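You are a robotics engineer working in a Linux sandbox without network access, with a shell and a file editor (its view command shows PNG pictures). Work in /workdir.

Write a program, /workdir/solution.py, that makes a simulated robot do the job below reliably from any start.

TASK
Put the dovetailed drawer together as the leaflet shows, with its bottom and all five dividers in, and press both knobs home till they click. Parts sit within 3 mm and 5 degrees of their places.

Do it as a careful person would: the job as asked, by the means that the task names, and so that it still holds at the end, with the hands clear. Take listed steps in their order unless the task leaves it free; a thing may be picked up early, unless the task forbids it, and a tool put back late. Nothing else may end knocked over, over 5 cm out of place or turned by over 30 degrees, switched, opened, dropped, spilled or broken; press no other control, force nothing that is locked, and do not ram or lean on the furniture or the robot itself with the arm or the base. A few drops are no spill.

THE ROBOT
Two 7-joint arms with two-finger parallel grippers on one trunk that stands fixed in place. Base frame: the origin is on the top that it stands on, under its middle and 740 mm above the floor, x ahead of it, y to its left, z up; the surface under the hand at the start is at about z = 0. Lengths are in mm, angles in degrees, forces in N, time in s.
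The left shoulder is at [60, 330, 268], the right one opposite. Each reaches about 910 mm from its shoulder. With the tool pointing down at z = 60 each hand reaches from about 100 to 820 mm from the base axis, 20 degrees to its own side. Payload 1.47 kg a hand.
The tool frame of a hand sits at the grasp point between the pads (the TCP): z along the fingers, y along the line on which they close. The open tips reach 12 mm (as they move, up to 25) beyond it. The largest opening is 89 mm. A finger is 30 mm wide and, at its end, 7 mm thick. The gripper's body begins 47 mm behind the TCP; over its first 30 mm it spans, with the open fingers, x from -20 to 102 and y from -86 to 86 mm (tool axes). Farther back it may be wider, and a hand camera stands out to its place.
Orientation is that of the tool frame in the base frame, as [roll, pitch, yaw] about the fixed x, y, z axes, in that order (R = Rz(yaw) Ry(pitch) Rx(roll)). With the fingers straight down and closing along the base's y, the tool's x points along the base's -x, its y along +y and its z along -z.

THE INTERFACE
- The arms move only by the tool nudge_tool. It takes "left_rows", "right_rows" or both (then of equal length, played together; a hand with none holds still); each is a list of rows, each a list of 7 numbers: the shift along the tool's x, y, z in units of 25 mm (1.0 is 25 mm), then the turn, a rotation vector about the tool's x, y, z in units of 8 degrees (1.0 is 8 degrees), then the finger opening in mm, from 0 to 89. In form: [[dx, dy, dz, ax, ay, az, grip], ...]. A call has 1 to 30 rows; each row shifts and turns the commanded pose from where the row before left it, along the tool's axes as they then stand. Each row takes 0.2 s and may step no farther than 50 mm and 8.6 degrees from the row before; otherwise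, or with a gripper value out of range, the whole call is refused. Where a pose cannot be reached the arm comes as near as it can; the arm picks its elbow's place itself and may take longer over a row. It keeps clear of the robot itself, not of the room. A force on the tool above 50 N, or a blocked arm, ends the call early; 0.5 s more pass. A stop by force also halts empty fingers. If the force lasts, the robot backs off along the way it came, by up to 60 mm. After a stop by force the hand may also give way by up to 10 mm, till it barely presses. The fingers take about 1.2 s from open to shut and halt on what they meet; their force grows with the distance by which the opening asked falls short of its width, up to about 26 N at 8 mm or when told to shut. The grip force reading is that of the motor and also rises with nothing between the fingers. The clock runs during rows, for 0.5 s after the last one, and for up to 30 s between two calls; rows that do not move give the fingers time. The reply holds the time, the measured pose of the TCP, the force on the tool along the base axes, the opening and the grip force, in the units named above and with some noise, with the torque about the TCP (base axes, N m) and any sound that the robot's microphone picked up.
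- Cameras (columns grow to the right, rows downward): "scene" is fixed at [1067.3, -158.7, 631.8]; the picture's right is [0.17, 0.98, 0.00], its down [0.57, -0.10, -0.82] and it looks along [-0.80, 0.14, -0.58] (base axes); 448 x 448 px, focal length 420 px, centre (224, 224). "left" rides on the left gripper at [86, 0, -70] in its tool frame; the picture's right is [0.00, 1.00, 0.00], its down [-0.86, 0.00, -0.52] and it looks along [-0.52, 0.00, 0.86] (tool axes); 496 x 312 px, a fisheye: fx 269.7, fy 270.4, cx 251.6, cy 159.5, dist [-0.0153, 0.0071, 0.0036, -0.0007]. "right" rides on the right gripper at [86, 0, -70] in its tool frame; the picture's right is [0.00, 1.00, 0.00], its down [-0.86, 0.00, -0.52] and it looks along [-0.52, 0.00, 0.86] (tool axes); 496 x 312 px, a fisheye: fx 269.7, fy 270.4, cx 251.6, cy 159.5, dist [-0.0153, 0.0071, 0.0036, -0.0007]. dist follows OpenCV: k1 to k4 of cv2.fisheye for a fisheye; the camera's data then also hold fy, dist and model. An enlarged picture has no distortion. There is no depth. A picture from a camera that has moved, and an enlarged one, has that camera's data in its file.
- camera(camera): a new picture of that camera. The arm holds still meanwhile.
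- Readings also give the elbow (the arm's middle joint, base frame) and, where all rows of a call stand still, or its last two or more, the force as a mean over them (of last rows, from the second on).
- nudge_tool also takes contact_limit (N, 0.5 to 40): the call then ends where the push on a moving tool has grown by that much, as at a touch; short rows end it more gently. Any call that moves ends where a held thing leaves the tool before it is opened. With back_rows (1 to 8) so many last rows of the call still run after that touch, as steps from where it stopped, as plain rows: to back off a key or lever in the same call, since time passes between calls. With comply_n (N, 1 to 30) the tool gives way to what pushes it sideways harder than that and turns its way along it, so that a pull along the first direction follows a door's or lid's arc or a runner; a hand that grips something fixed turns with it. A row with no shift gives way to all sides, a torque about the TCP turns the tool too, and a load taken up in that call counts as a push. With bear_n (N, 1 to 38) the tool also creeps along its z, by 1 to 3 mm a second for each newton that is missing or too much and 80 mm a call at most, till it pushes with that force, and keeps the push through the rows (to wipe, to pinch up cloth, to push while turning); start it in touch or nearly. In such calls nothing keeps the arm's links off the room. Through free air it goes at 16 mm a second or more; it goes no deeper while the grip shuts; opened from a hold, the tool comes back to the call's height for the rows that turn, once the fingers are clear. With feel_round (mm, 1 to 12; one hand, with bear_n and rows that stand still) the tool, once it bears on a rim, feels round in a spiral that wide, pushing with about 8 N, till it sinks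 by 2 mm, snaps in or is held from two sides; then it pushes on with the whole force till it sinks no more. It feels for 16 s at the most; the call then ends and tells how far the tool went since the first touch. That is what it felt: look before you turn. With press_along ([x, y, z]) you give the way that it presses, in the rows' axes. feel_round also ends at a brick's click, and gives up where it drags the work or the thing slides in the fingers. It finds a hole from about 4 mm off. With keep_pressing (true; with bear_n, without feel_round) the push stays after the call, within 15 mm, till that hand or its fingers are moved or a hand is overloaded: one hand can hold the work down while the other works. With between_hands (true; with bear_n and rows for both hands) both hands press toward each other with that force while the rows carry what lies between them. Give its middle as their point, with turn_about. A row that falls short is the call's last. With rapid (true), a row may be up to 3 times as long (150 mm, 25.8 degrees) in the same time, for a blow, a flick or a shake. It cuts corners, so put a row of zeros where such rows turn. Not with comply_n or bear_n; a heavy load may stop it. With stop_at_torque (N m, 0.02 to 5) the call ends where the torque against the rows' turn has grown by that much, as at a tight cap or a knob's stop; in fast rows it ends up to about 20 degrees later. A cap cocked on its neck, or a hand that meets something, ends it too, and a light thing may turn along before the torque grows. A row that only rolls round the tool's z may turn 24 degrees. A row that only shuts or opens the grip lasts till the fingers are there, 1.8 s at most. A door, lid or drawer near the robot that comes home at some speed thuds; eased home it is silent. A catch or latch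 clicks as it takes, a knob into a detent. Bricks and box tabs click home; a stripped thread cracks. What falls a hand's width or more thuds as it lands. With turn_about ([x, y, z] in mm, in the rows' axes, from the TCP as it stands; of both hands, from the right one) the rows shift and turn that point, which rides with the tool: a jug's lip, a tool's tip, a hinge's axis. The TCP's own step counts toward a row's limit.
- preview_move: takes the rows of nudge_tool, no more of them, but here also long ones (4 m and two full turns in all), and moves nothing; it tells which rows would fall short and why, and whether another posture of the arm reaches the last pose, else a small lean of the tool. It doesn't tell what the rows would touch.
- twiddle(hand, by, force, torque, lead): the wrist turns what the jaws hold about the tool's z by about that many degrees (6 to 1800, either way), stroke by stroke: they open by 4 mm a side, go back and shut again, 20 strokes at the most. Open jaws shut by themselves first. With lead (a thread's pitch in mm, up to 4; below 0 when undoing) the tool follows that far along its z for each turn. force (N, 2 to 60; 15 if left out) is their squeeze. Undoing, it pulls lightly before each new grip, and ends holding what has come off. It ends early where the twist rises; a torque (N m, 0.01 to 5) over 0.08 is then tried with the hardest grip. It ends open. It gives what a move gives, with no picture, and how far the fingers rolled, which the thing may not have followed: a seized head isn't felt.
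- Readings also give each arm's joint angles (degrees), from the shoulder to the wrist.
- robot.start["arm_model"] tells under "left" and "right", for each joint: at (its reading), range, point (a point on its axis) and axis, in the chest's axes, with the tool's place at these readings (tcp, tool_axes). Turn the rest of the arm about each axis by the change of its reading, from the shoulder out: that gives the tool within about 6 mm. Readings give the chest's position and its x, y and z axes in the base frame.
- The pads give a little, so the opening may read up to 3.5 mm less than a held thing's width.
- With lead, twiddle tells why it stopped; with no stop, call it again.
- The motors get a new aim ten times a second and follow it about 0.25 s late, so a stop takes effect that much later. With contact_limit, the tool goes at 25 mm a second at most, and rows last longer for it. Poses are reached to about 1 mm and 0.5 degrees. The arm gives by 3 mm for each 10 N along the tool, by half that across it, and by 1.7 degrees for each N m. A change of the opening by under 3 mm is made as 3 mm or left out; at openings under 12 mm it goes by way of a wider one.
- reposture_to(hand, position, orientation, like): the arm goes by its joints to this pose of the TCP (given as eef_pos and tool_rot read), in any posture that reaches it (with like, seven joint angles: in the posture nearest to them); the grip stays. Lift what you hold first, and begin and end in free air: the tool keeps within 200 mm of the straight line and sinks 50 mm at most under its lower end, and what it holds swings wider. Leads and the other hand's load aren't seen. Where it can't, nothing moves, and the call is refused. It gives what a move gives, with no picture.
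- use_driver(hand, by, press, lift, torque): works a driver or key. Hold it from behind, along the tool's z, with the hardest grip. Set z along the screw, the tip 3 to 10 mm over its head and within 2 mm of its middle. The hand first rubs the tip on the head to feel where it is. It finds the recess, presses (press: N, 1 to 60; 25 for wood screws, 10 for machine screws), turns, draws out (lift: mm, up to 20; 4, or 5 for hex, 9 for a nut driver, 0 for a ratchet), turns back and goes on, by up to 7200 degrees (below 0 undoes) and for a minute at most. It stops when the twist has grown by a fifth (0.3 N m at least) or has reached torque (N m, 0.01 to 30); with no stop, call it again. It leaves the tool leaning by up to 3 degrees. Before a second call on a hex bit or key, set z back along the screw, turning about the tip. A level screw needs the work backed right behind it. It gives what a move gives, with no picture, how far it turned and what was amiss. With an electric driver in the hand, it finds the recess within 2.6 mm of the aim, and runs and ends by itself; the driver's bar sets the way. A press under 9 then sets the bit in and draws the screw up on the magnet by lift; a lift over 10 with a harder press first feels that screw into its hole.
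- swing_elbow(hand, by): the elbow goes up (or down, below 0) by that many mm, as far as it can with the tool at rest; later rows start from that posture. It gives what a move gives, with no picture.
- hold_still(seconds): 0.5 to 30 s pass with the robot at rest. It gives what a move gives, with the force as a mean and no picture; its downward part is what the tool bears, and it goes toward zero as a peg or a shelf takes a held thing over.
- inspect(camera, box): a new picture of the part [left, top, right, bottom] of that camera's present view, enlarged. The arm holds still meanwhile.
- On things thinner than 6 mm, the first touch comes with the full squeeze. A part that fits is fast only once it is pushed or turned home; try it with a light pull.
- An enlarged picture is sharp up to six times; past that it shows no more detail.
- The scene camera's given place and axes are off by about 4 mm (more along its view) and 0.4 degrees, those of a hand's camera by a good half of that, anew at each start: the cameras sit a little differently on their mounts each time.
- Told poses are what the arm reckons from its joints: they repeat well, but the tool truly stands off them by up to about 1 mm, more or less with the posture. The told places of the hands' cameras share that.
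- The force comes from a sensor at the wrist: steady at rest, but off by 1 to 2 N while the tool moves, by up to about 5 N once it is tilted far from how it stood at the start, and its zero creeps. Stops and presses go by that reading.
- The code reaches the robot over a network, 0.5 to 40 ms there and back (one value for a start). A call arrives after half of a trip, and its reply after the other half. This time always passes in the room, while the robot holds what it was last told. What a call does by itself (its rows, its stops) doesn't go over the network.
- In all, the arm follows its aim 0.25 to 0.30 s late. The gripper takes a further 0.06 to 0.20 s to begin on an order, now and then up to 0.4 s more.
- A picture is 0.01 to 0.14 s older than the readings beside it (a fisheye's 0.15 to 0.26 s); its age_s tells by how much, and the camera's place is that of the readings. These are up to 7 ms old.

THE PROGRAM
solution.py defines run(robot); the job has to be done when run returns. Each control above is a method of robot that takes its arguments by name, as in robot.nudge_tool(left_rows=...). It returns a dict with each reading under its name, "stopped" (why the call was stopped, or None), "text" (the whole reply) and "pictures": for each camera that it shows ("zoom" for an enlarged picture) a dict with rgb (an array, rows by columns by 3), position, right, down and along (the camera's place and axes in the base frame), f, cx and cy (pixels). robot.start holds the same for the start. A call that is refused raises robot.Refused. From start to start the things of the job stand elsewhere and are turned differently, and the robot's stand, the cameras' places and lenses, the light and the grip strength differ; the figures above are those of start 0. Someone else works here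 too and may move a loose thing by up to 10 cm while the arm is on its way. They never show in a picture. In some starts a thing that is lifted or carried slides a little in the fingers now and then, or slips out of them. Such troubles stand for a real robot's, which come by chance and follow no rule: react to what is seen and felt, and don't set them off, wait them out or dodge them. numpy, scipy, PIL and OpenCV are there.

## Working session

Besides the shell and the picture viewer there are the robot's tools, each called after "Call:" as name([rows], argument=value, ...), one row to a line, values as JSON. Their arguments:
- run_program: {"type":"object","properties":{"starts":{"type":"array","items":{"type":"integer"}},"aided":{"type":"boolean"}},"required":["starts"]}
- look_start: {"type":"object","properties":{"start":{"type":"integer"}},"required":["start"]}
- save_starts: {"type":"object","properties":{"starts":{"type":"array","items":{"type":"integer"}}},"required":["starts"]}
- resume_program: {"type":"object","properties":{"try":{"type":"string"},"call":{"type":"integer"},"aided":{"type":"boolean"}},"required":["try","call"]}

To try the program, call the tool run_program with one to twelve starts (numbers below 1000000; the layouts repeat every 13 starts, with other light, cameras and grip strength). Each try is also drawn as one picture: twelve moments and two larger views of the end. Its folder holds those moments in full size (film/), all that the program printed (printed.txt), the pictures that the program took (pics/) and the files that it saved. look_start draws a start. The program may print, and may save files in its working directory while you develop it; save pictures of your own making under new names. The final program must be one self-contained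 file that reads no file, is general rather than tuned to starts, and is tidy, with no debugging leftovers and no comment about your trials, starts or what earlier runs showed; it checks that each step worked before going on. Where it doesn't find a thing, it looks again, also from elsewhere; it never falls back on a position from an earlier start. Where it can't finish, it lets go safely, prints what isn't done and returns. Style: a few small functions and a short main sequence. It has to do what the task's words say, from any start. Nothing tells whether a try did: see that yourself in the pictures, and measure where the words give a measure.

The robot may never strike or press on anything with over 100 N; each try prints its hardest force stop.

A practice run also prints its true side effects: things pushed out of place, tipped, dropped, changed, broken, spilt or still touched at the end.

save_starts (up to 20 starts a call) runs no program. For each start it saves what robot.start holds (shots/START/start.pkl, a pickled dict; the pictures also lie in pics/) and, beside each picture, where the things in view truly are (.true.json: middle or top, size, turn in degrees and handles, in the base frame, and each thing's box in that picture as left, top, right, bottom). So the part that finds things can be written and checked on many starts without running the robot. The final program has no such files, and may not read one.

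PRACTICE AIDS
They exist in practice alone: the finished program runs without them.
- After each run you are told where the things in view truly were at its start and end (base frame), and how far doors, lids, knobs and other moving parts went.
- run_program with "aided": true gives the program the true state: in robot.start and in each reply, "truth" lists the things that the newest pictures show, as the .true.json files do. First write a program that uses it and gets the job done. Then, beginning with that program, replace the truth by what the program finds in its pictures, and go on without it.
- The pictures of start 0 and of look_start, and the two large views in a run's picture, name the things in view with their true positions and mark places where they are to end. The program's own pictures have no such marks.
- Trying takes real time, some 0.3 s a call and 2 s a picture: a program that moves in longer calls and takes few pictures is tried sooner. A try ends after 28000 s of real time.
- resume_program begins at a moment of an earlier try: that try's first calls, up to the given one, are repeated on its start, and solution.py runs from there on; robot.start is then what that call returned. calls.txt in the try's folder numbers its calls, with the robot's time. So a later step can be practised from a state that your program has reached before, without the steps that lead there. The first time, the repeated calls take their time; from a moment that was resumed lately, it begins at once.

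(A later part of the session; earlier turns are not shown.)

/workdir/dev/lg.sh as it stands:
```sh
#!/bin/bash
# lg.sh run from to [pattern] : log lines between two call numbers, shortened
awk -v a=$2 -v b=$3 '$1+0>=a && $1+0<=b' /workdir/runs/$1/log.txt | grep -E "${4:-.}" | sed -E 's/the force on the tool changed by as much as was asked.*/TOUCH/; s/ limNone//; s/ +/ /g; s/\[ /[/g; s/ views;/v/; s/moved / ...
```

Call:
run_program(starts=[27,28,29], aided=true)

```text
start 27: the program ran to its end; ended at 1204 s after 1023 calls; force stops 2, the hardest at 50 N; side effects: dr short is still touched; picture: runs/024_start27/film.png
truly, at the start (base frame, mm): oak drawer front middle [238.0, -87.0, 31.0], turned -92.0 degrees; left drawer side middle [412.0, -253.0, 31.0], turned -73.0 degrees; right drawer side middle [355.0, -348.0, 31.0], turned -97.0 degrees; drawer back middle [290.0, -400.0, 25.0], turned 5.0 degrees; plywood drawer bottom middle [396.0, 201.0, 84.0], turned -61.0 degrees; long divider middle [336.0, 168.0, 32.0], turned -61.0 degrees; long divider middle [368.0, 186.0, 32.0], turned -61.0 degrees; short divider middle [242.0, 116.0, 32.0], turned -61.0 degrees; short divider middle [273.0, 134.0, 32.0], turned -61.0 degrees; short divider middle [305.0, 151.0, 32.0], turned -61.0 degrees; walnut knob middle [109.0, -159.0, 10.0], turned -50.0 degrees; walnut knob middle [302.0, -193.0, 10.0], turned -59.0 degrees; dovetailed drawer leaflet middle [625.0, -190.0, 133.0], turned -95.0 degrees; knob block middle [235.0, -320.0, 8.0], turned -90.0 degrees; divider rack middle [320.0, 160.0, 13.0], turned -61.0 degrees
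truly, at the end (base frame, mm): oak drawer front middle [302.0, 17.0, 31.0], turned -164.0 degrees; left drawer side middle [504.0, 40.0, 31.0], turned 106.0 degrees; right drawer side middle [229.0, -85.0, 31.0], turned -164.0 degrees; drawer back middle [339.0, -112.0, 31.0], turned 16.0 degrees; plywood drawer bottom middle [344.0, -68.0, 3.0], turned -159.0 degrees; long divider middle [331.0, -66.0, 25.0], turned 16.0 degrees; long divider middle [319.0, -29.0, 25.0], turned -164.0 degrees; short divider middle [277.0, -61.0, 87.0], turned 106.0 degrees; short divider middle [369.0, -35.0, 25.0], turned -72.0 degrees; short divider middle [325.0, -47.0, 25.0], turned 108.0 degrees; walnut knob middle [109.0, -159.0, 10.0], turned -50.0 degrees; walnut knob middle [302.0, -193.0, 10.0], turned -59.0 degrees; divider rack middle [324.0, 167.0, 13.0], turned -61.0 degrees; knob block middle [235.0, -320.0, 8.0], turned -90.0 degrees; dovetailed drawer leaflet middle [629.0, -191.0, 133.0], turned -97.0 degrees; cup hinge middle [365.0, 347.0, 38.0], turned -78.0 degrees
truly, parts that move: way bar (green end pushed in: it drives in; red: o slides from -5 (shut) to 5 (open) mm: 5 at the start, 5 to 5 on the way, 5 at the end; electric cross screwdriver shaft turns from 0 (shut) to 360 (open) degrees: -0 at the start, -0 to -0 on the way, -0 at the end
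ENDED 1023 Trouble('the short divider does not go in')
calls 1023 t 1203.9

start 28: the program ran to its end; ended at 679 s after 558 calls; force stops 0; side effects: dr front is still touched; dr bottom is still touched; picture: runs/024_start28/film.png
truly, at the start (base frame, mm): oak drawer front middle [200.0, -56.0, 31.0], turned -70.0 degrees; left drawer side middle [297.0, -239.0, 31.0], turned -102.0 degrees; right drawer side middle [342.0, -307.0, 31.0], turned -89.0 degrees; drawer back middle [287.0, -359.0, 25.0], turned 5.0 degrees; plywood drawer bottom middle [394.0, 169.0, 84.0], turned -123.0 degrees; long divider middle [336.0, 206.0, 32.0], turned -123.0 degrees; long divider middle [366.0, 187.0, 32.0], turned -123.0 degrees; short divider middle [245.0, 265.0, 32.0], turned -123.0 degrees; short divider middle [275.0, 245.0, 32.0], turned -123.0 degrees; short divider middle [306.0, 226.0, 32.0], turned -123.0 degrees; walnut knob middle [104.0, -68.0, 10.0], turned -131.0 degrees; walnut knob middle [313.0, -175.0, 10.0], turned -42.0 degrees; dovetailed drawer leaflet middle [571.0, -179.0, 133.0], turned -90.0 degrees; divider rack middle [321.0, 216.0, 13.0], turned -123.0 degrees; cup hinge middle [395.0, 397.0, 38.0], turned -99.0 degrees; cup hinge middle [315.0, 397.0, 38.0], turned -78.0 degrees
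truly, at the end (base frame, mm): oak drawer front middle [259.0, 57.0, 30.0], turned 178.0 degrees; left drawer side middle [354.0, -10.0, 74.0], turned 178.0 degrees; right drawer side middle [158.0, -6.0, 70.0], turned 178.0 degrees; drawer back middle [287.0, -359.0, 25.0], turned 5.0 degrees; plywood drawer bottom middle [250.0, -139.0, 150.0], turned 178.0 degrees; long divider middle [336.0, 206.0, 32.0], turned -123.0 degrees; long divider middle [366.0, 187.0, 32.0], turned -123.0 degrees; short divider middle [245.0, 265.0, 32.0], turned -123.0 degrees; short divider middle [275.0, 245.0, 32.0], turned -123.0 degrees; short divider middle [306.0, 226.0, 32.0], turned -123.0 degrees; walnut knob middle [104.0, -68.0, 10.0], turned -131.0 degrees; walnut knob middle [313.0, -175.0, 10.0], turned -42.0 degrees; divider rack middle [321.0, 216.0, 13.0], turned -123.0 degrees; knob block middle [185.0, -270.0, 8.0], turned -90.0 degrees; dovetailed drawer leaflet middle [571.0, -179.0, 133.0], turned -90.0 degrees; hinge cover middle [232.0, 397.0, 5.0], turned -84.0 degrees
ENDED 558 Trouble('the bottom does not go in')
calls 558 t 679.0

start 29: the program ran to its end; ended at 410 s after 341 calls; force stops 0; side effects: none; picture: runs/024_start29/film.png
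truly, at the start (base frame, mm): oak drawer front middle [205.0, -61.0, 31.0], turned -73.0 degrees; left drawer side middle [332.0, -222.0, 31.0], turned -93.0 degrees; right drawer side middle [331.0, -275.0, 31.0], turned -85.0 degrees; drawer back middle [247.0, -353.0, 25.0], turned -1.0 degrees; plywood drawer bottom middle [339.0, 183.0, 84.0], turned -122.0 degrees; long divider middle [281.0, 220.0, 32.0], turned -122.0 degrees; long divider middle [311.0, 201.0, 32.0], turned -122.0 degrees; short divider middle [190.0, 278.0, 32.0], turned -122.0 degrees; short divider middle [220.0, 259.0, 32.0], turned -122.0 degrees; short divider middle [250.0, 239.0, 32.0], turned -122.0 degrees; walnut knob middle [464.0, -389.0, 10.0], turned 160.0 degrees; walnut knob middle [89.0, -166.0, 10.0], turned -68.0 degrees; dovetailed drawer leaflet middle [548.0, -75.0, 133.0], turned -98.0 degrees; divider rack middle [266.0, 230.0, 13.0], turned -122.0 degrees; knob block middle [185.0, -270.0, 8.0], turned -90.0 degrees; cup hinge middle [395.0, 397.0, 38.0], turned -99.0 degrees
truly, at the end (base frame, mm): oak drawer front middle [261.0, -8.0, 31.0], turned -165.0 degrees; left drawer side middle [377.0, -67.0, 31.0], turned 15.0 degrees; right drawer side middle [185.0, -107.0, 31.0], turned -165.0 degrees; drawer back middle [247.0, -353.0, 25.0], turned -1.0 degrees; plywood drawer bottom middle [339.0, 183.0, 84.0], turned -122.0 degrees; long divider middle [281.0, 220.0, 32.0], turned -122.0 degrees; long divider middle [311.0, 201.0, 32.0], turned -122.0 degrees; short divider middle [190.0, 278.0, 32.0], turned -122.0 degrees; short divider middle [220.0, 259.0, 32.0], turned -122.0 degrees; short divider middle [250.0, 239.0, 32.0], turned -122.0 degrees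; walnut knob middle [464.0, -389.0, 10.0], turned 160.0 degrees; walnut knob middle [89.0, -166.0, 10.0], turned -68.0 degrees; knob block middle [185.0, -270.0, 8.0], turned -90.0 degrees; dovetailed drawer leaflet middle [548.0, -75.0, 133.0], turned -98.0 degrees; divider rack middle [266.0, 230.0, 13.0], turned -122.0 degrees
ENDED 341 Trouble('no arm can bring the bottom to its place')
calls 341 t 410.4
```

```bash
cd /workdir && for s in 27 28 29; do dev/lg.sh 024_start$s 0 170 "LOCATE" | cut -d' ' -f4-; done; dev/lg.sh 024_start29 170 270 "FIT|err|LEFT|FEEL|>>" | head -40
```

```text
rack [317.9 158.6] [68.6] [83.3] [25.1]
front [236.4 -86.7] [57.1 50.7] [94.6 74.5] [43.5]
back [291.6 -400.1] [66.9 66.6] [74.8 72.2] [34.9]
left side [414.5 -252.8] [72.5 58.2 56.8 52.4] [75.7 72.4 59.8 48.4] [66.4]
right side [357.2 -347.1] [66.4 55.3] [93.4 38. ] [43.]
knob [471.8 751.1] [79.4 77.9 77.5 64.4] [45.4 42.6 41.7 27.1] [76.7]
knob [293.4 -189.2] [76.7 75.5 65.8 62. ] [93.5 92.6 44.4 41.9] [62.8]
knob [471.8 751.1] [79.4 77.9 77.5 64.4] [38. 37. 33.3 30.2] [62.8]
rack [321.7 216.1] [66.9] [67.8] [27.5]
front [198.9 -56.7] [75.7 63.4] [94.5 64. ] [33.2]
back [284.7 -359.5] [62.7 62.5] [71.4 71.2] [32.2]
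left side [296.2 -239.5] [62.8 53.7 48.6 48.4] [73.7 66.8 53.5 49.4] [62.]
right side [341.3 -306.7] [62.3 52.6] [79. 51.7] [42.]
knob [302.8 -173.8] [84.2 82.4 68. 67. ] [93.5 93.5 43.5 40.7] [78.3]
knob [115.1 -64. ] [78.3 77.9 65.3 62.7] [95.8 92.7 43.5 41.7] [62.7]
rack [263.7 230.7] [53.6] [37.3] [32.]
rack [537.2 545.7] [32.] [10.8] [19.9]
front [206.5 -61.2] [82.3 70.1] [88. 60.8] [50.2]
back [248.7 -352.8] [62.4 62.4] [71.3 71.1] [36.4]
right side [332.2 -274.8] [71.1 59. 57.7 54.5] [72.5 68.8 62.2 51. ] [67.9]
left side [332. -222.2] [67.9 58. ] [59.9 53.6] [36.1]
knob [467.7 -397.6] [77.5 76.8 71.8 71.1] [96.9 94.8 94.8 49. ] [75.5]
knob [94.2 -157.5] [75.5 74.4 64.4 59.3] [94.4 93.5 43.5 41.5] [32.6]
170 249s FIT#2 1v front: [-0. -1.9 0.3 -0.1 -0.2 -0.1];
170 249s front 1.00 err [-0.2 2. -0.4] yaw 0.4 tilt 90
178 257s FIT#3 3v front: [0.9 -0.1 0.1 0. -0. -0. ];
178 257s front 1.00 err [0.6 1.2 0.1] yaw -0.0 tilt 90
178 257s >> drop_in left side
178 257s >> pick left left side
186 265s FIT#4 3v left side: [2.5 -0.9 -0.1 -0.1 -0. 0. ];
186 265s left side 0.58 err [1.1 -1.1 -0.1] yaw -0.3 tilt 0
191 268s FIT#5 3v left side: [-0. -0.2 0. -0. 0. -0. ];
191 268s left side 0.51 err [1.1 -1.3 -0.1] yaw -0.3 tilt 0
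206 285s FIT#6 1v drawer: [1.4 -0.7 -0.5 0. -0. 0. ]; left side: [5. -1.6 -0.6 -0. -0.1 -0.2];
206 285s front 1.00 err [2. 0.5 -0.4] yaw -0.0 tilt 90
206 285s left side 0.54 err [-4.5 -1.3 0.2] yaw 0.0 tilt 0
221 297s FIT#7 6v drawer: [-0. 0.1 0. -0. -0. 0.1]; witness: [0. -0. -2.3 0.2 -0.1 -0.3]; left side: [2.9 0. 0.7 -0.2 -0.1 -0. ];
221 297s front 0.98 err [1.9 0.6 -0.4] yaw 0.0 tilt 90
221 297s left side 0.45 err [-7.5 -2. -0.2] yaw 0.0 tilt 0
235 304s FIT#8 6v drawer: [0.4 -0.1 0.5 0. 0. -0. ]; witness: [0.2 0.5 -0.1 0. -0. -0. ]; left side: [0. 0. -0.2 -0.1 -0. -0. ];
235 304s front 0.99 err [2.3 0.6 0.1] yaw -0.0 tilt 90
235 304s left side 0.45 err [-7.8 -2. -0.2] yaw 0.0 tilt 0
237 307s LEFT left side 59.3 [-0.1 -0.3 -0.2]
238 310s FEEL 59.3 58.5 [1.1 -0.7 2.9]
239 315s FEEL 59.3 58.6 [-0.8 -0.4 1.7]
241 322s FEEL 59.3 58.3 [-1. -0.6 2.9]
250 325s FIT#9 6v drawer: [-0.1 -0. 0. -0. -0. 0. ]; witness: [-0.3 0.2 -0.4 -0. 0. -0. ]; left side: [-0.3 -0. -0.5 0.2 2.2 -0. ];
250 325s front 0.99 err [2.2 0.6 0.1] yaw 0.0 tilt 90
250 325s left side 0.46 err [-7.7 -1.9 1. ] yaw -0.3 tilt 2
264 332s FIT#10 6v drawer: [0.1 -0.2 -0.1 -0. -0. -0. ]; witness: [-0.3 0.3 -0.2 0.1 0. 0.1]; left side: [0. -0. 0.1 0.1 0.1 0. ];
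264 332s front 0.99 err [2.3 0.3 0.1] yaw 0.0 tilt 90
264 332s left side 0.48 err [-7.2 -1.8 -0.1] yaw -0.1 tilt 0
270 348s LEFT left side 0.3 [0. -0.1 0.7]
```

```bash
cd /workdir && ls && wc -l src/*.py dev/*.py && cat src/a_geom.py src/b_parts.py
```

```text
build.py
dev
mont.py
pics
runs
shots
show.py
solution.py
src
start0
    64 src/a_geom.py
   134 src/b_parts.py
   180 src/c_vision.py
    60 src/d_chain.py
   199 src/e_arm.py
    53 src/f_ground.py
    95 src/g_cell.py
   121 src/h_find.py
   180 src/i_job.py
   108 src/j_hands.py
    99 src/k_fit.py
   150 src/l_steps.py
    22 dev/dbg.py
    18 dev/e1.py
    34 dev/e2.py
    47 dev/e3.py
    46 dev/e4.py
    49 dev/e5.py
    61 dev/e6.py
    55 dev/e7.py
    58 dev/e8.py
     9 dev/ed.py
    20 dev/fake.py
    13 dev/h1.py
    90 dev/kin.py
    28 dev/kin0.py
    64 dev/lib0.py
     3 dev/load.py
    26 dev/rf.py
    46 dev/smoke.py
    10 dev/stock.py
    15 dev/sv.py
    31 dev/t1.py
    12 dev/t2.py
    11 dev/t3.py
    11 dev/t4.py
    24 dev/t5.py
    29 dev/t6.py
    73 dev/trace.py
    11 dev/truth.py
    17 dev/v1.py
    26 dev/v2.py
    27 dev/v3.py
    15 dev/v4.py
    23 dev/v5.py
    11 dev/v6.py
    18 dev/x1.py
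    12 dev/x2.py
    24 dev/x3.py
  2532 total
from collections import namedtuple
from itertools import product

import cv2
import numpy as np
from scipy import ndimage
from scipy.spatial.transform import Rotation

inv = np.linalg.inv
norm = np.linalg.norm


class Trouble(Exception):
    """A step did not work."""


# ---------------------------------------------------------------- poses (4 x 4, mm and degrees)

def pose(x=0.0, y=0.0, z=0.0, rx=0.0, ry=0.0, rz=0.0):
    T = np.eye(4)
    T[:3, :3] = Rotation.from_euler("xyz", [rx, ry, rz], degrees=True).as_matrix()
    T[:3, 3] = x, y, z
    return T


def apply(T, points):
    return np.asarray(points, float) @ T[:3, :3].T + T[:3, 3]


def raised(T, height):
    return pose(z=height) @ T


def turn_of(R):
    return Rotation.from_matrix(R).as_rotvec()


def yaw_of(T):
    return np.degrees(np.arctan2(T[1, 0], T[0, 0]))


def angles_of(T):
    pitch = np.degrees(np.arctan2(-T[2, 0], np.hypot(T[0, 0], T[1, 0])))
    rest = inv(pose(ry=pitch, rz=yaw_of(T))) @ T
    return [float(angle) for angle in (np.degrees(np.arctan2(rest[2, 1], rest[1, 1])), pitch, yaw_of(T))]


def gap(A, B):
    """Distance and angle between two poses."""
    return norm(A[:3, 3] - B[:3, 3]), np.degrees(norm(turn_of(A[:3, :3].T @ B[:3, :3])))


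def between(A, B, step, turn):
    """Poses from A (left out) to B, no farther apart than step and turn."""
    distance, angle = gap(A, B)
    n, spin = max(1, int(np.ceil(max(distance / step, angle / turn)))), turn_of(A[:3, :3].T @ B[:3, :3])
    poses = np.linspace(A, B, n + 1)
    poses[:, :3, :3] = A[:3, :3] @ Rotation.from_rotvec(np.linspace(0 * spin, spin, n + 1)).as_matrix()
    return list(poses[1:])


DOWN = pose(ry=180)  # the tool pointing down, its camera looking along x


# ---------------------------------------------------------------- the parts
# A board has x along it, y through it and z up, from the middle of its lower edge.

class Body:
    """A rigid thing: edges to see it by, boxes that it fills, and its pose on a parent body."""

    def __init__(self, name, size=None, edges=(), boxes=(), local=None, parent=None):
        self.name, self.size, self.parent = name, size, parent
        self.local = np.eye(4) if local is None else local
        self.pivot = np.eye(4)  # its pose in the axes in which it is likely to shift and turn
        self.middle = np.array([0, 0, size[2] / 2 if size else 0])
        self.boxes = np.reshape(boxes, (-1, 2, 3)).astype(float)
        self.points, self.tangents = np.zeros((0, 3)), np.zeros((0, 3))
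        for a, b in np.array(edges, float):
            n = int(norm(b - a) / (5 if norm(b - a) > 20 else 1.7))
            self.points = np.vstack([self.points, a + (np.arange(n)[:, None] + 1) / (n + 1) * (b - a)])
            self.tangents = np.vstack([self.tangents, np.tile((b - a) / norm(b - a), (n, 1))])

    def world(self, fixed=()):
        T = fixed[self] if self in fixed else self.local
        return T if self.parent is None else self.parent.world(fixed) @ T

    def attach(self, parent):
        """Ride on another body from now on, without moving."""
        self.local = self.world() if parent is None else inv(parent.world()) @ self.world()
        self.parent = parent

    def rides(self, other):
        return self is other or self.parent is not None and self.parent.rides(other)

    def outline(self, eye):
        return self.points, self.tangents


class Knob(Body):
    """A turned knob: x along its axis toward the peg, from the middle of the head's band."""

    PROFILE = np.array([(-7.5, 4), (-6.3, 8.5), (-3.6, 12.4), (3.4, 12.4), (9.6, 7.1), (12, 7), (15.2, 8.4), (17.5, 8.4),
                        (17.5, 4.85), (27.5, 4.85), (29.5, 3.6)])

    LYING = pose(z=12.9, ry=15.5)

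    def __init__(self):
        super().__init__("knob", (59, 25, 25), boxes=[((-5, -8, -8), (4, 8, 8)), ((4, -3, -3), (29, 3, 3))])
        self.pivot, self.middle = self.LYING, np.zeros(3)
        self.points = np.repeat([(-4.0, 0, 0), (12, 0, 0), (27, 0, 0)], 7, axis=0)

    def outline(self, eye):
        """The silhouette as it appears from the eye."""
        a, b = self.PROFILE[:-1], self.PROFILE[1:]
        along, radius = np.vstack([a + s * (b - a) for s in (0.2, 0.5, 0.8)]).T
        dx, dr = np.tile(b - a, (3, 1)).T
        lean = (radius * dx + dr * (eye[0] - along)) / (np.hypot(*eye[1:]) * dx + 1e-9)
        seen = abs(lean) < 0.9
        angle = np.arctan2(eye[2], eye[1]) + np.outer([1, -1], np.arccos(lean[seen]))
        ring = lambda x, r: np.stack(np.broadcast_arrays(x[seen], r[seen] * np.cos(angle), r[seen] * np.sin(angle)), -1)
        return ring(along, radius).reshape(-1, 3), ring(dx, dr).reshape(-1, 3) / np.tile(np.hypot(dx, dr)[seen], 2)[:, None]


def loop(points):
    return list(zip(points, points[1:] + points[:1]))


def loft(*levels):
    """The edges of a solid that passes through these (z, outline) levels."""
    rings = [[(x, y, z) for x, y in outline] for z, outline in levels]
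    return [edge for ring in rings for edge in loop(ring)] + [edge for a, b in zip(rings, rings[1:]) for edge in zip(a, b)]


def oblong(x, y):
    return [(-x, y), (x, y), (x, -y), (-x, -y)]


def tail(shoulder, end, neck, width):
    return [(shoulder, -neck / 2), (end, -width / 2), (end, width / 2), (shoulder, neck / 2)]


def notch(middle, face, mouth, root, depth):
    """A cut into a face, going toward +x."""
    floor = face - np.sign(face) * depth
    return [(middle - mouth / 2, face), (middle - root / 2, floor), (middle + root / 2, floor), (middle + mouth / 2, face)]


def make_front():
    sockets = notch(-SIDE_X, 9, 8, 11.8, 8.2) + notch(SIDE_X, 9, 8, 11.8, 8.2)
    outline = [(-116, 9)] + sockets + [(116, 9), (116, -9), (-116, -9)]
    holes = [edge for x in (-HOLE_X, HOLE_X) for edge in
             loop([(x + 5.4 * np.cos(a), -9, HOLE_Z + 5.4 * np.sin(a)) for a in np.arange(8) * np.pi / 4])]
    return Body("front", (232, 18, 62), loft((0, outline), (62, outline)) + holes, [((-116, -9, 0), (116, 9, 62))])


def make_side(name, inner):
    """The tail points to -x; inner is the sign of y on the face with the slots and the groove."""
    y, root = 7 * inner, inner
    cuts = sum((notch(s - SIDE_Y, y, 5.6, 5.6, 3.3) for s in LONG_Y), []) + notch(BACK_Y - SIDE_Y, y, 7.5, 10.3, 6.2)
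    outline, full = [(-68, y)] + cuts + [(76, y), (76, -y), (-68, -y)], tail(-68, -76, 7.6, 11.5)
    groove = [(76, y, 7.1), (76, root, 7.1), (76, root, 12.8), (76, y, 12.8), (-68, y, 12.8), (-68, y, 7.1)]
    edges = loft((0, outline), (62, outline)) + loop(groove) + loft((0, tail(-68, -74, 4.6, 7.6)), (8, full), (62, full))
    return Body(name, (152, 14, 62), edges, [((-68, -7, 0), (76, 7, 62)), ((-75.5, -4.5, 5), (-67, 4.5, 62))])


def make_back():
    edges = loft((0, oblong(89.5, 4.7)), (1.3, oblong(90.8, 6)), (48.7, oblong(90.8, 6)), (50, oblong(89.5, 4.7)))
    for s in (-1, 1):
        thin, full = tail(90.8 * s, 94.5 * s, 4, 5.6), tail(90.8 * s, 96.5 * s, 7, 9.8)
        edges += loft((0, thin), (5, full), (45, full), (50, thin))
    return Body("back", (193, 12, 50), edges, [((-90.8, -6, 1), (90.8, 6, 49)), ((-96.5, -4.3, 5), (96.5, 4.3, 45))])


def make_sheet(name, length, height, slots=(), slot_z=0):
    """A 5 mm board with a bevelled lower edge, and 20 mm slots that open at slot_z."""
    x = length / 2
    edges = loft((0, oblong(x - 1.1, 1.4)), (1.1, oblong(x, 2.5)), (height, oblong(x, 2.5)))
    for wall in [s + d for s in slots for d in (-2.85, 2.85)]:
        edges += loop([(wall, -2.5, slot_z), (wall, 2.5, slot_z), (wall, 2.5, 20), (wall, -2.5, 20)])
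    return Body(name, (length, 5, height), edges, [((-x, -2.5, 0.6), (x, 2.5, height))])


def make_rack():
    """The rack, with y toward its far end, and the sheets that stand in it: the bottom, bevel up, then the dividers."""
    rack = Body("rack", (92, 216, 26), boxes=[((-46, -108, 0), (46, 108, 26))])
    sheets = [make_sheet("bottom", 193, 143)] + [make_sheet("long divider", 188, 40, SHORT_X, 40) for _ in LONG_Y]
    sheets += [make_sheet("short divider", 117, 40, np.subtract(LONG_Y, np.mean(LONG_Y)), 0) for _ in SHORT_X]
    sheets[0].pivot = pose(z=143, rx=180)
    for k, sheet in enumerate(sheets):
        sheet.parent, sheet.local = rack, pose(0, 90 - 36 * k, 12) @ sheet.pivot
    return rack, sheets


# The drawer has x along its front, y to the rear and z up, from the foot of the front's inner face.
SIDE_X, SIDE_Y, BACK_Y, HOLE_X, HOLE_Z = 98, 68, 124, 48, 35
LONG_Y, SHORT_X = (39.3, 78.7), (-45.5, 0, 45.5)
```

```bash
cd /workdir && cat src/c_vision.py src/d_chain.py
```

```text
# ---------------------------------------------------------------- seeing

def camera_pose(picture):
    T = pose(*picture["position"])
    T[:3, :3] = Rotation.from_matrix(np.transpose([picture[k] for k in ("right", "down", "along")])).as_matrix()
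    return T


class View:
    """A picture, with the camera that took it and the poses that the hands had."""

    def __init__(self, picture, camera, hands):
        self.picture, self.camera, self.hands = picture, camera, hands
        r, g, b = np.log(cv2.GaussianBlur(picture["rgb"].astype(np.float32), (0, 0), 0.7) + 25).transpose(2, 0, 1)
        self.tones = np.dstack([(r + 2 * g + b) / 4, 1.3 * (r - b)])

    def prepare(self, bodies, balls):
        """Make a wide view fit for searching: note the table's colour and mask the robot's own body."""
        r, _, b = np.log(cv2.GaussianBlur(self.picture["rgb"].astype(np.float32), (0, 0), 0.8) + 8).transpose(2, 0, 1)
        self.redness, own = r - b, self.covered(bodies, 3).astype(np.uint8)
        for centre, radius in balls:
            seen = apply(self.frame(), centre)
            if seen[2] > radius:
                size = self.picture["f"] * np.arcsin(radius / norm(seen))
                cv2.circle(own, self.project([centre])[0].astype(int).tolist(), int(size), 1, -1)
        self.own = own > 0
        counts, edges = np.histogram(self.redness[~self.own], 50, (-0.55, -0.05))
        self.camera.table_tones.append(edges[np.argmax(ndimage.gaussian_filter1d(counts, 3, mode="constant"))])
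        return self

    def warmth(self):
        """How much redder than the table top each pixel is; NaN where the robot itself is in the way."""
        return np.where(self.own, np.nan, self.redness - np.median(self.camera.table_tones))

    def covered(self, bodies, margin):
        """The pixels that the boxes of these bodies cover, grown by a margin (mm)."""
        mask, corners = np.zeros(self.tones.shape[:2], np.uint8), np.indices((2, 2, 2)).reshape(3, -1).T
        for body in bodies:
            for low, high in body.boxes + np.array([[-margin], [margin]]):
                long = np.arange(3) == np.argmax(high - low)
                for k in range(6):
                    piece = low + np.where(long, (corners + k) / 6, corners) * (high - low)
                    if apply(self.frame(body), piece)[:, 2].min() > 5:
                        cv2.fillConvexPoly(mask, cv2.convexHull(np.rint(self.project(piece, body)).astype(np.int32)), 1)
        return mask > 0

    def frame(self, body=None):
        """From the body's axes, or the base's, to the camera's."""
        T = inv(self.camera.world(self.hands))
        return T if body is None else T @ body.world(self.hands)

    def project(self, points, body=None):
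        p, (x, y, z) = self.picture, apply(self.frame(body), points).T
        if p.get("model") == "fisheye":
            radius = np.hypot(x, y) + 1e-9
            angle = np.arctan2(radius, z)
            scale = angle * np.polyval([*p["dist"][::-1], 1], np.minimum(angle, 1.3) ** 2) / radius
        else:
            scale = 1 / np.maximum(z, 1e-3)
        return np.stack([p["f"] * x * scale + p["cx"] - 0.5, p.get("fy", p["f"]) * y * scale + p["cy"] - 0.5], -1)

    def inside(self, pixels, margin=2):
        return ((pixels > margin) & (pixels < np.array(self.tones.shape[1::-1]) - 1 - margin)).all(-1)

    def hidden(self, points, bodies):
        """Which points (base frame) lie behind a box of these bodies."""
        eye, behind = self.camera.world(self.hands)[:3, 3], np.zeros(len(points), bool)
        for body in bodies:
            T = inv(body.world(self.hands))
            start = apply(T, eye)
            ray = apply(T, points) - start + 1e-9
            for low, high in body.boxes:
                t = (np.array([low + 0.3, high - 0.3])[:, None] - start) / ray
                behind |= np.maximum(t.min(0).max(1), 0) < np.minimum(t.max(0).min(1), 1)
        return behind


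def sample(image, pixels, border=cv2.BORDER_REPLICATE):
    return cv2.remap(image, pixels.astype(np.float32), None, cv2.INTER_LINEAR, borderMode=border)


class Trace:
    """The visible edge points of one body in one view, and the contrast found across each of them."""

    OFFSETS = np.linspace(-1, 1, 61)

    def __init__(self, view, body, bodies, reach):
        self.view, self.body = view, body
        eye = inv(view.frame(body))[:3, 3]
        points, tangents = body.outline(eye)
        pixels = view.project(points, body)
        along = view.project(points + tangents, body) - pixels
        per_mm = view.picture["f"] / norm(points - eye, axis=1)
        keep = view.inside(pixels, 4) & (norm(along, axis=1) > 0.15 * per_mm)
        keep[keep] = ~view.hidden(apply(body.world(view.hands), points[keep]), bodies)
        self.points, self.pixels, self.per_mm = points[keep], pixels[keep], per_mm[keep]
        self.along = along[keep] / norm(along[keep], axis=1)[:, None]
        self.across = self.along[:, ::-1] * (1, -1)
        self.span = np.maximum(reach * self.per_mm, 2.5)

    def contrast(self):
        line = self.pixels[:, None] + (self.span[:, None] * self.OFFSETS)[..., None] * self.across[:, None]
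        step = (np.maximum(self.span / 30, 0.7)[:, None] * self.across)[:, None]
        change = sum(sample(self.view.tones, line + side + step) - sample(self.view.tones, line + side - step)
                     for side in (self.along[:, None], -self.along[:, None]))
        return norm(change, axis=2) * self.view.inside(line)

    def shift(self):
        """How far the points now lie from where they were traced, in spans."""
        return ((self.view.project(self.points, self.body) - self.pixels) * self.across).sum(1) / self.span


def vote(contrast, slopes, start):
    """The step of the unknowns that lays the most points on edges, by a random search."""
    moving = slopes.any(1)
    if not moving.any():
        return 0
    rng, rows, slopes = np.random.default_rng(0), np.arange(moving.sum()), slopes[moving]
    worth = np.pad(contrast[moving] / (contrast[moving] + 0.25), ((0, 0), (1, 1)))
    best = np.zeros(len(start))
    for spread in (1.5, 1, 1, 0.3):
        shape = (700, len(start))
        steps = best + rng.normal(size=shape) * spread * 0.1 ** rng.integers(0, 3, shape)
        steps[0] = best
        cells = np.clip(np.rint(steps @ slopes.T * 30).astype(int) + 31, 0, 62)
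        best = steps[np.argmax(worth[rows, cells].mean(1) - 0.004 * ((steps + start) ** 2).sum(1))]
    return best


def settle(contrast, slopes, start, span, per_mm):
    """The step of the unknowns that best lays the points on the nearest strong edges."""
    peak = np.argmax(contrast[:, 1:-1] * (contrast[:, 1:-1] >= np.maximum(contrast[:, 2:], contrast[:, :-2]))
                     * np.exp(-Trace.OFFSETS[1:-1] ** 2 * 1.5), 1) + 1
    strength, found = contrast[np.arange(len(peak)), peak], Trace.OFFSETS[peak] * span
    slopes, step = slopes * span[:, None], np.zeros(len(start))
    noise = np.hypot(0.5, 0.15 * per_mm)
    for width in (4, 2, 1.5, 1.5):
        weight = strength ** 2 / (strength ** 2 + 0.02) / (1 + ((found - slopes @ step) / noise / width) ** 2) ** 2
        pull = slopes.T * weight / noise ** 2 / 4
        step = np.linalg.solve(pull @ slopes + np.eye(len(start)), pull @ found - start)
    return step, (strength > 0.1) & (abs(found - slopes @ step) < 2 * noise)


def fit(views, bodies, free, search=0, shown=None):
    """Shift the free bodies till the edges of the shown ones lie on the pictures' edges.

    free gives for each body how unsure its six coordinates are; search is how far (mm) to look first.
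    Returns for each shown body the share of its visible edges that was found.
    """
    shown = shown or [b for b in bodies if any(b.rides(f) for f in free) and len(b.points)]
    origin = {b: b.local for b in free}
    unsure = np.array(list(free.values()), float)

    def place(x):
        moves = unsure.copy()
        moves[unsure > 0] *= x
        for body, move in zip(free, moves):
            body.local = origin[body] @ inv(body.pivot) @ pose(*move) @ body.pivot

    x = np.zeros((unsure > 0).sum())
    for reach in ([search, search, search / 3] if search else []) + [2, 1.2, 0.8]:
        traces = [t for t in (Trace(v, b, bodies, reach) for v in views for b in shown) if len(t.points)]
        if not traces:
            return {b: 0 for b in shown}
        contrast, slopes = np.vstack([t.contrast() for t in traces]), []
        for nudge in 0.05 * np.eye(len(x)):
            place(x + nudge)
            slopes.append(np.hstack([t.shift() for t in traces]) / 0.05)
        if reach > 2:
            for mine in (np.nonzero(unsure)[0] == k for k in range(len(free))):
                x[mine] += vote(contrast, np.transpose(slopes)[:, mine], x[mine])
        else:
            step, found = settle(contrast, np.transpose(slopes), x, np.hstack([t.span for t in traces]),
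                                 np.hstack([t.per_mm for t in traces]))
            x = x + step
        place(x)
    owner = np.hstack([[shown.index(t.body)] * len(t.points) for t in traces])
    return {b: found[owner == i].sum() / max((owner == i).sum(), 20) for i, b in enumerate(shown)}


# ---------------------------------------------------------------- the arms

class Chain:
    """Kinematics of one arm; angles in degrees, any number of postures at once."""

    def __init__(self, model, chest):
        self.range = np.array(model["range"])
        self.zero = np.array(model["at"])
        self.axis = np.array(model["axis"]) / norm(model["axis"], axis=1)[:, None]
        self.point = np.array(model["point"]) + chest
        self.tool = pose(*(model["tcp"] + chest))
        self.tool[:3, :3] = Rotation.from_matrix(np.transpose(model["tool_axes"])).as_matrix()
        M = self.links(np.zeros((1, 7)))[0]
        self.axis = np.einsum("jab,jb->ja", M[:7, :3, :3], self.axis)
        self.point = np.einsum("jab,jb->ja", M[:7, :3, :3], self.point) + M[:7, :3, 3]
        self.tool, self.zero = M[7], np.zeros(7)

    def links(self, q):
        """How each of the seven links has moved from the zero posture, then the tool's pose."""
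        a = np.radians(q - self.zero)[..., None, None]
        K = np.cross(np.eye(3), self.axis[:, None, :])
        S = np.tile(np.eye(4), (len(q), 8, 1, 1))
        S[:, :7, :3, :3] += np.sin(a) * K + (1 - np.cos(a)) * (K @ K)
        S[:, :7, :3, 3] = self.point - np.einsum("njab,jb->nja", S[:, :7, :3, :3], self.point)
        S[:, 7] = self.tool
        for j in range(1, 8):
            S[:, j] = S[:, j - 1] @ S[:, j]
        return S

    def solve(self, T, q, steps=40):
        """Postures near q that put the tool at T, and which of them do."""
        for _ in range(steps):
            M = self.links(q)
            tcp = M[:, 7]
            miss = np.hstack([(T[..., :3, 3] - tcp[:, :3, 3]) / 300,
                              turn_of(T[..., :3, :3] @ tcp[:, :3, :3].transpose(0, 2, 1))])
            size = norm(miss, axis=1)
            axis = np.einsum("njab,jb->nja", M[:, :7, :3, :3], self.axis)
            point = np.einsum("njab,jb->nja", M[:, :7, :3, :3], self.point) + M[:, :7, :3, 3]
            J = np.concatenate([np.cross(axis, tcp[:, None, :3, 3] - point) / 300, axis], axis=2)
            ease = np.radians(np.clip(q, self.range[:, 0] + 12, self.range[:, 1] - 12) - q) * 0.3
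            want = miss * np.minimum(1, 0.4 / (size + 1e-9))[:, None] - np.einsum("nja,nj->na", J, ease)
            gain = np.linalg.solve(J.transpose(0, 2, 1) @ J + 2e-4 * np.eye(6), want[..., None])
            q = np.clip(q + np.degrees((J @ gain)[..., 0] + ease), *self.range.T)
        return q, size < 2e-3

    def seeds(self, T):
        """A spread of elbow-up postures that face T."""
        d = T[:3, 3] - 200 * T[:3, 2] - self.point[0]
        facing = np.degrees(np.arctan2(d[1], d[0])) * self.axis[0, 2]
        return np.array([[facing - swing, -20, swing, 130, roll, 70, wrist] for swing in (-90, -40, 0, 40, 90)
                         for roll in (-70, 0, 70) for wrist in (-120, 0, 120)], float)

    def strain(self, q):
        """How awkward postures are: near a stop, wrist straight, or elbow swung far out."""
        margin = np.minimum(q - self.range[:, 0], self.range[:, 1] - q)
        return ((np.maximum(0, 1 - margin / 20) ** 2).sum(1) * 4 + np.maximum(0, 1 - abs(q[:, 5]) / 25) ** 2 * 2
                + (q[:, 2] / 90) ** 2 + (q[:, 4] / 150) ** 2 + (np.maximum(0, abs(q[:, 1]) - 50) / 40) ** 2)
```

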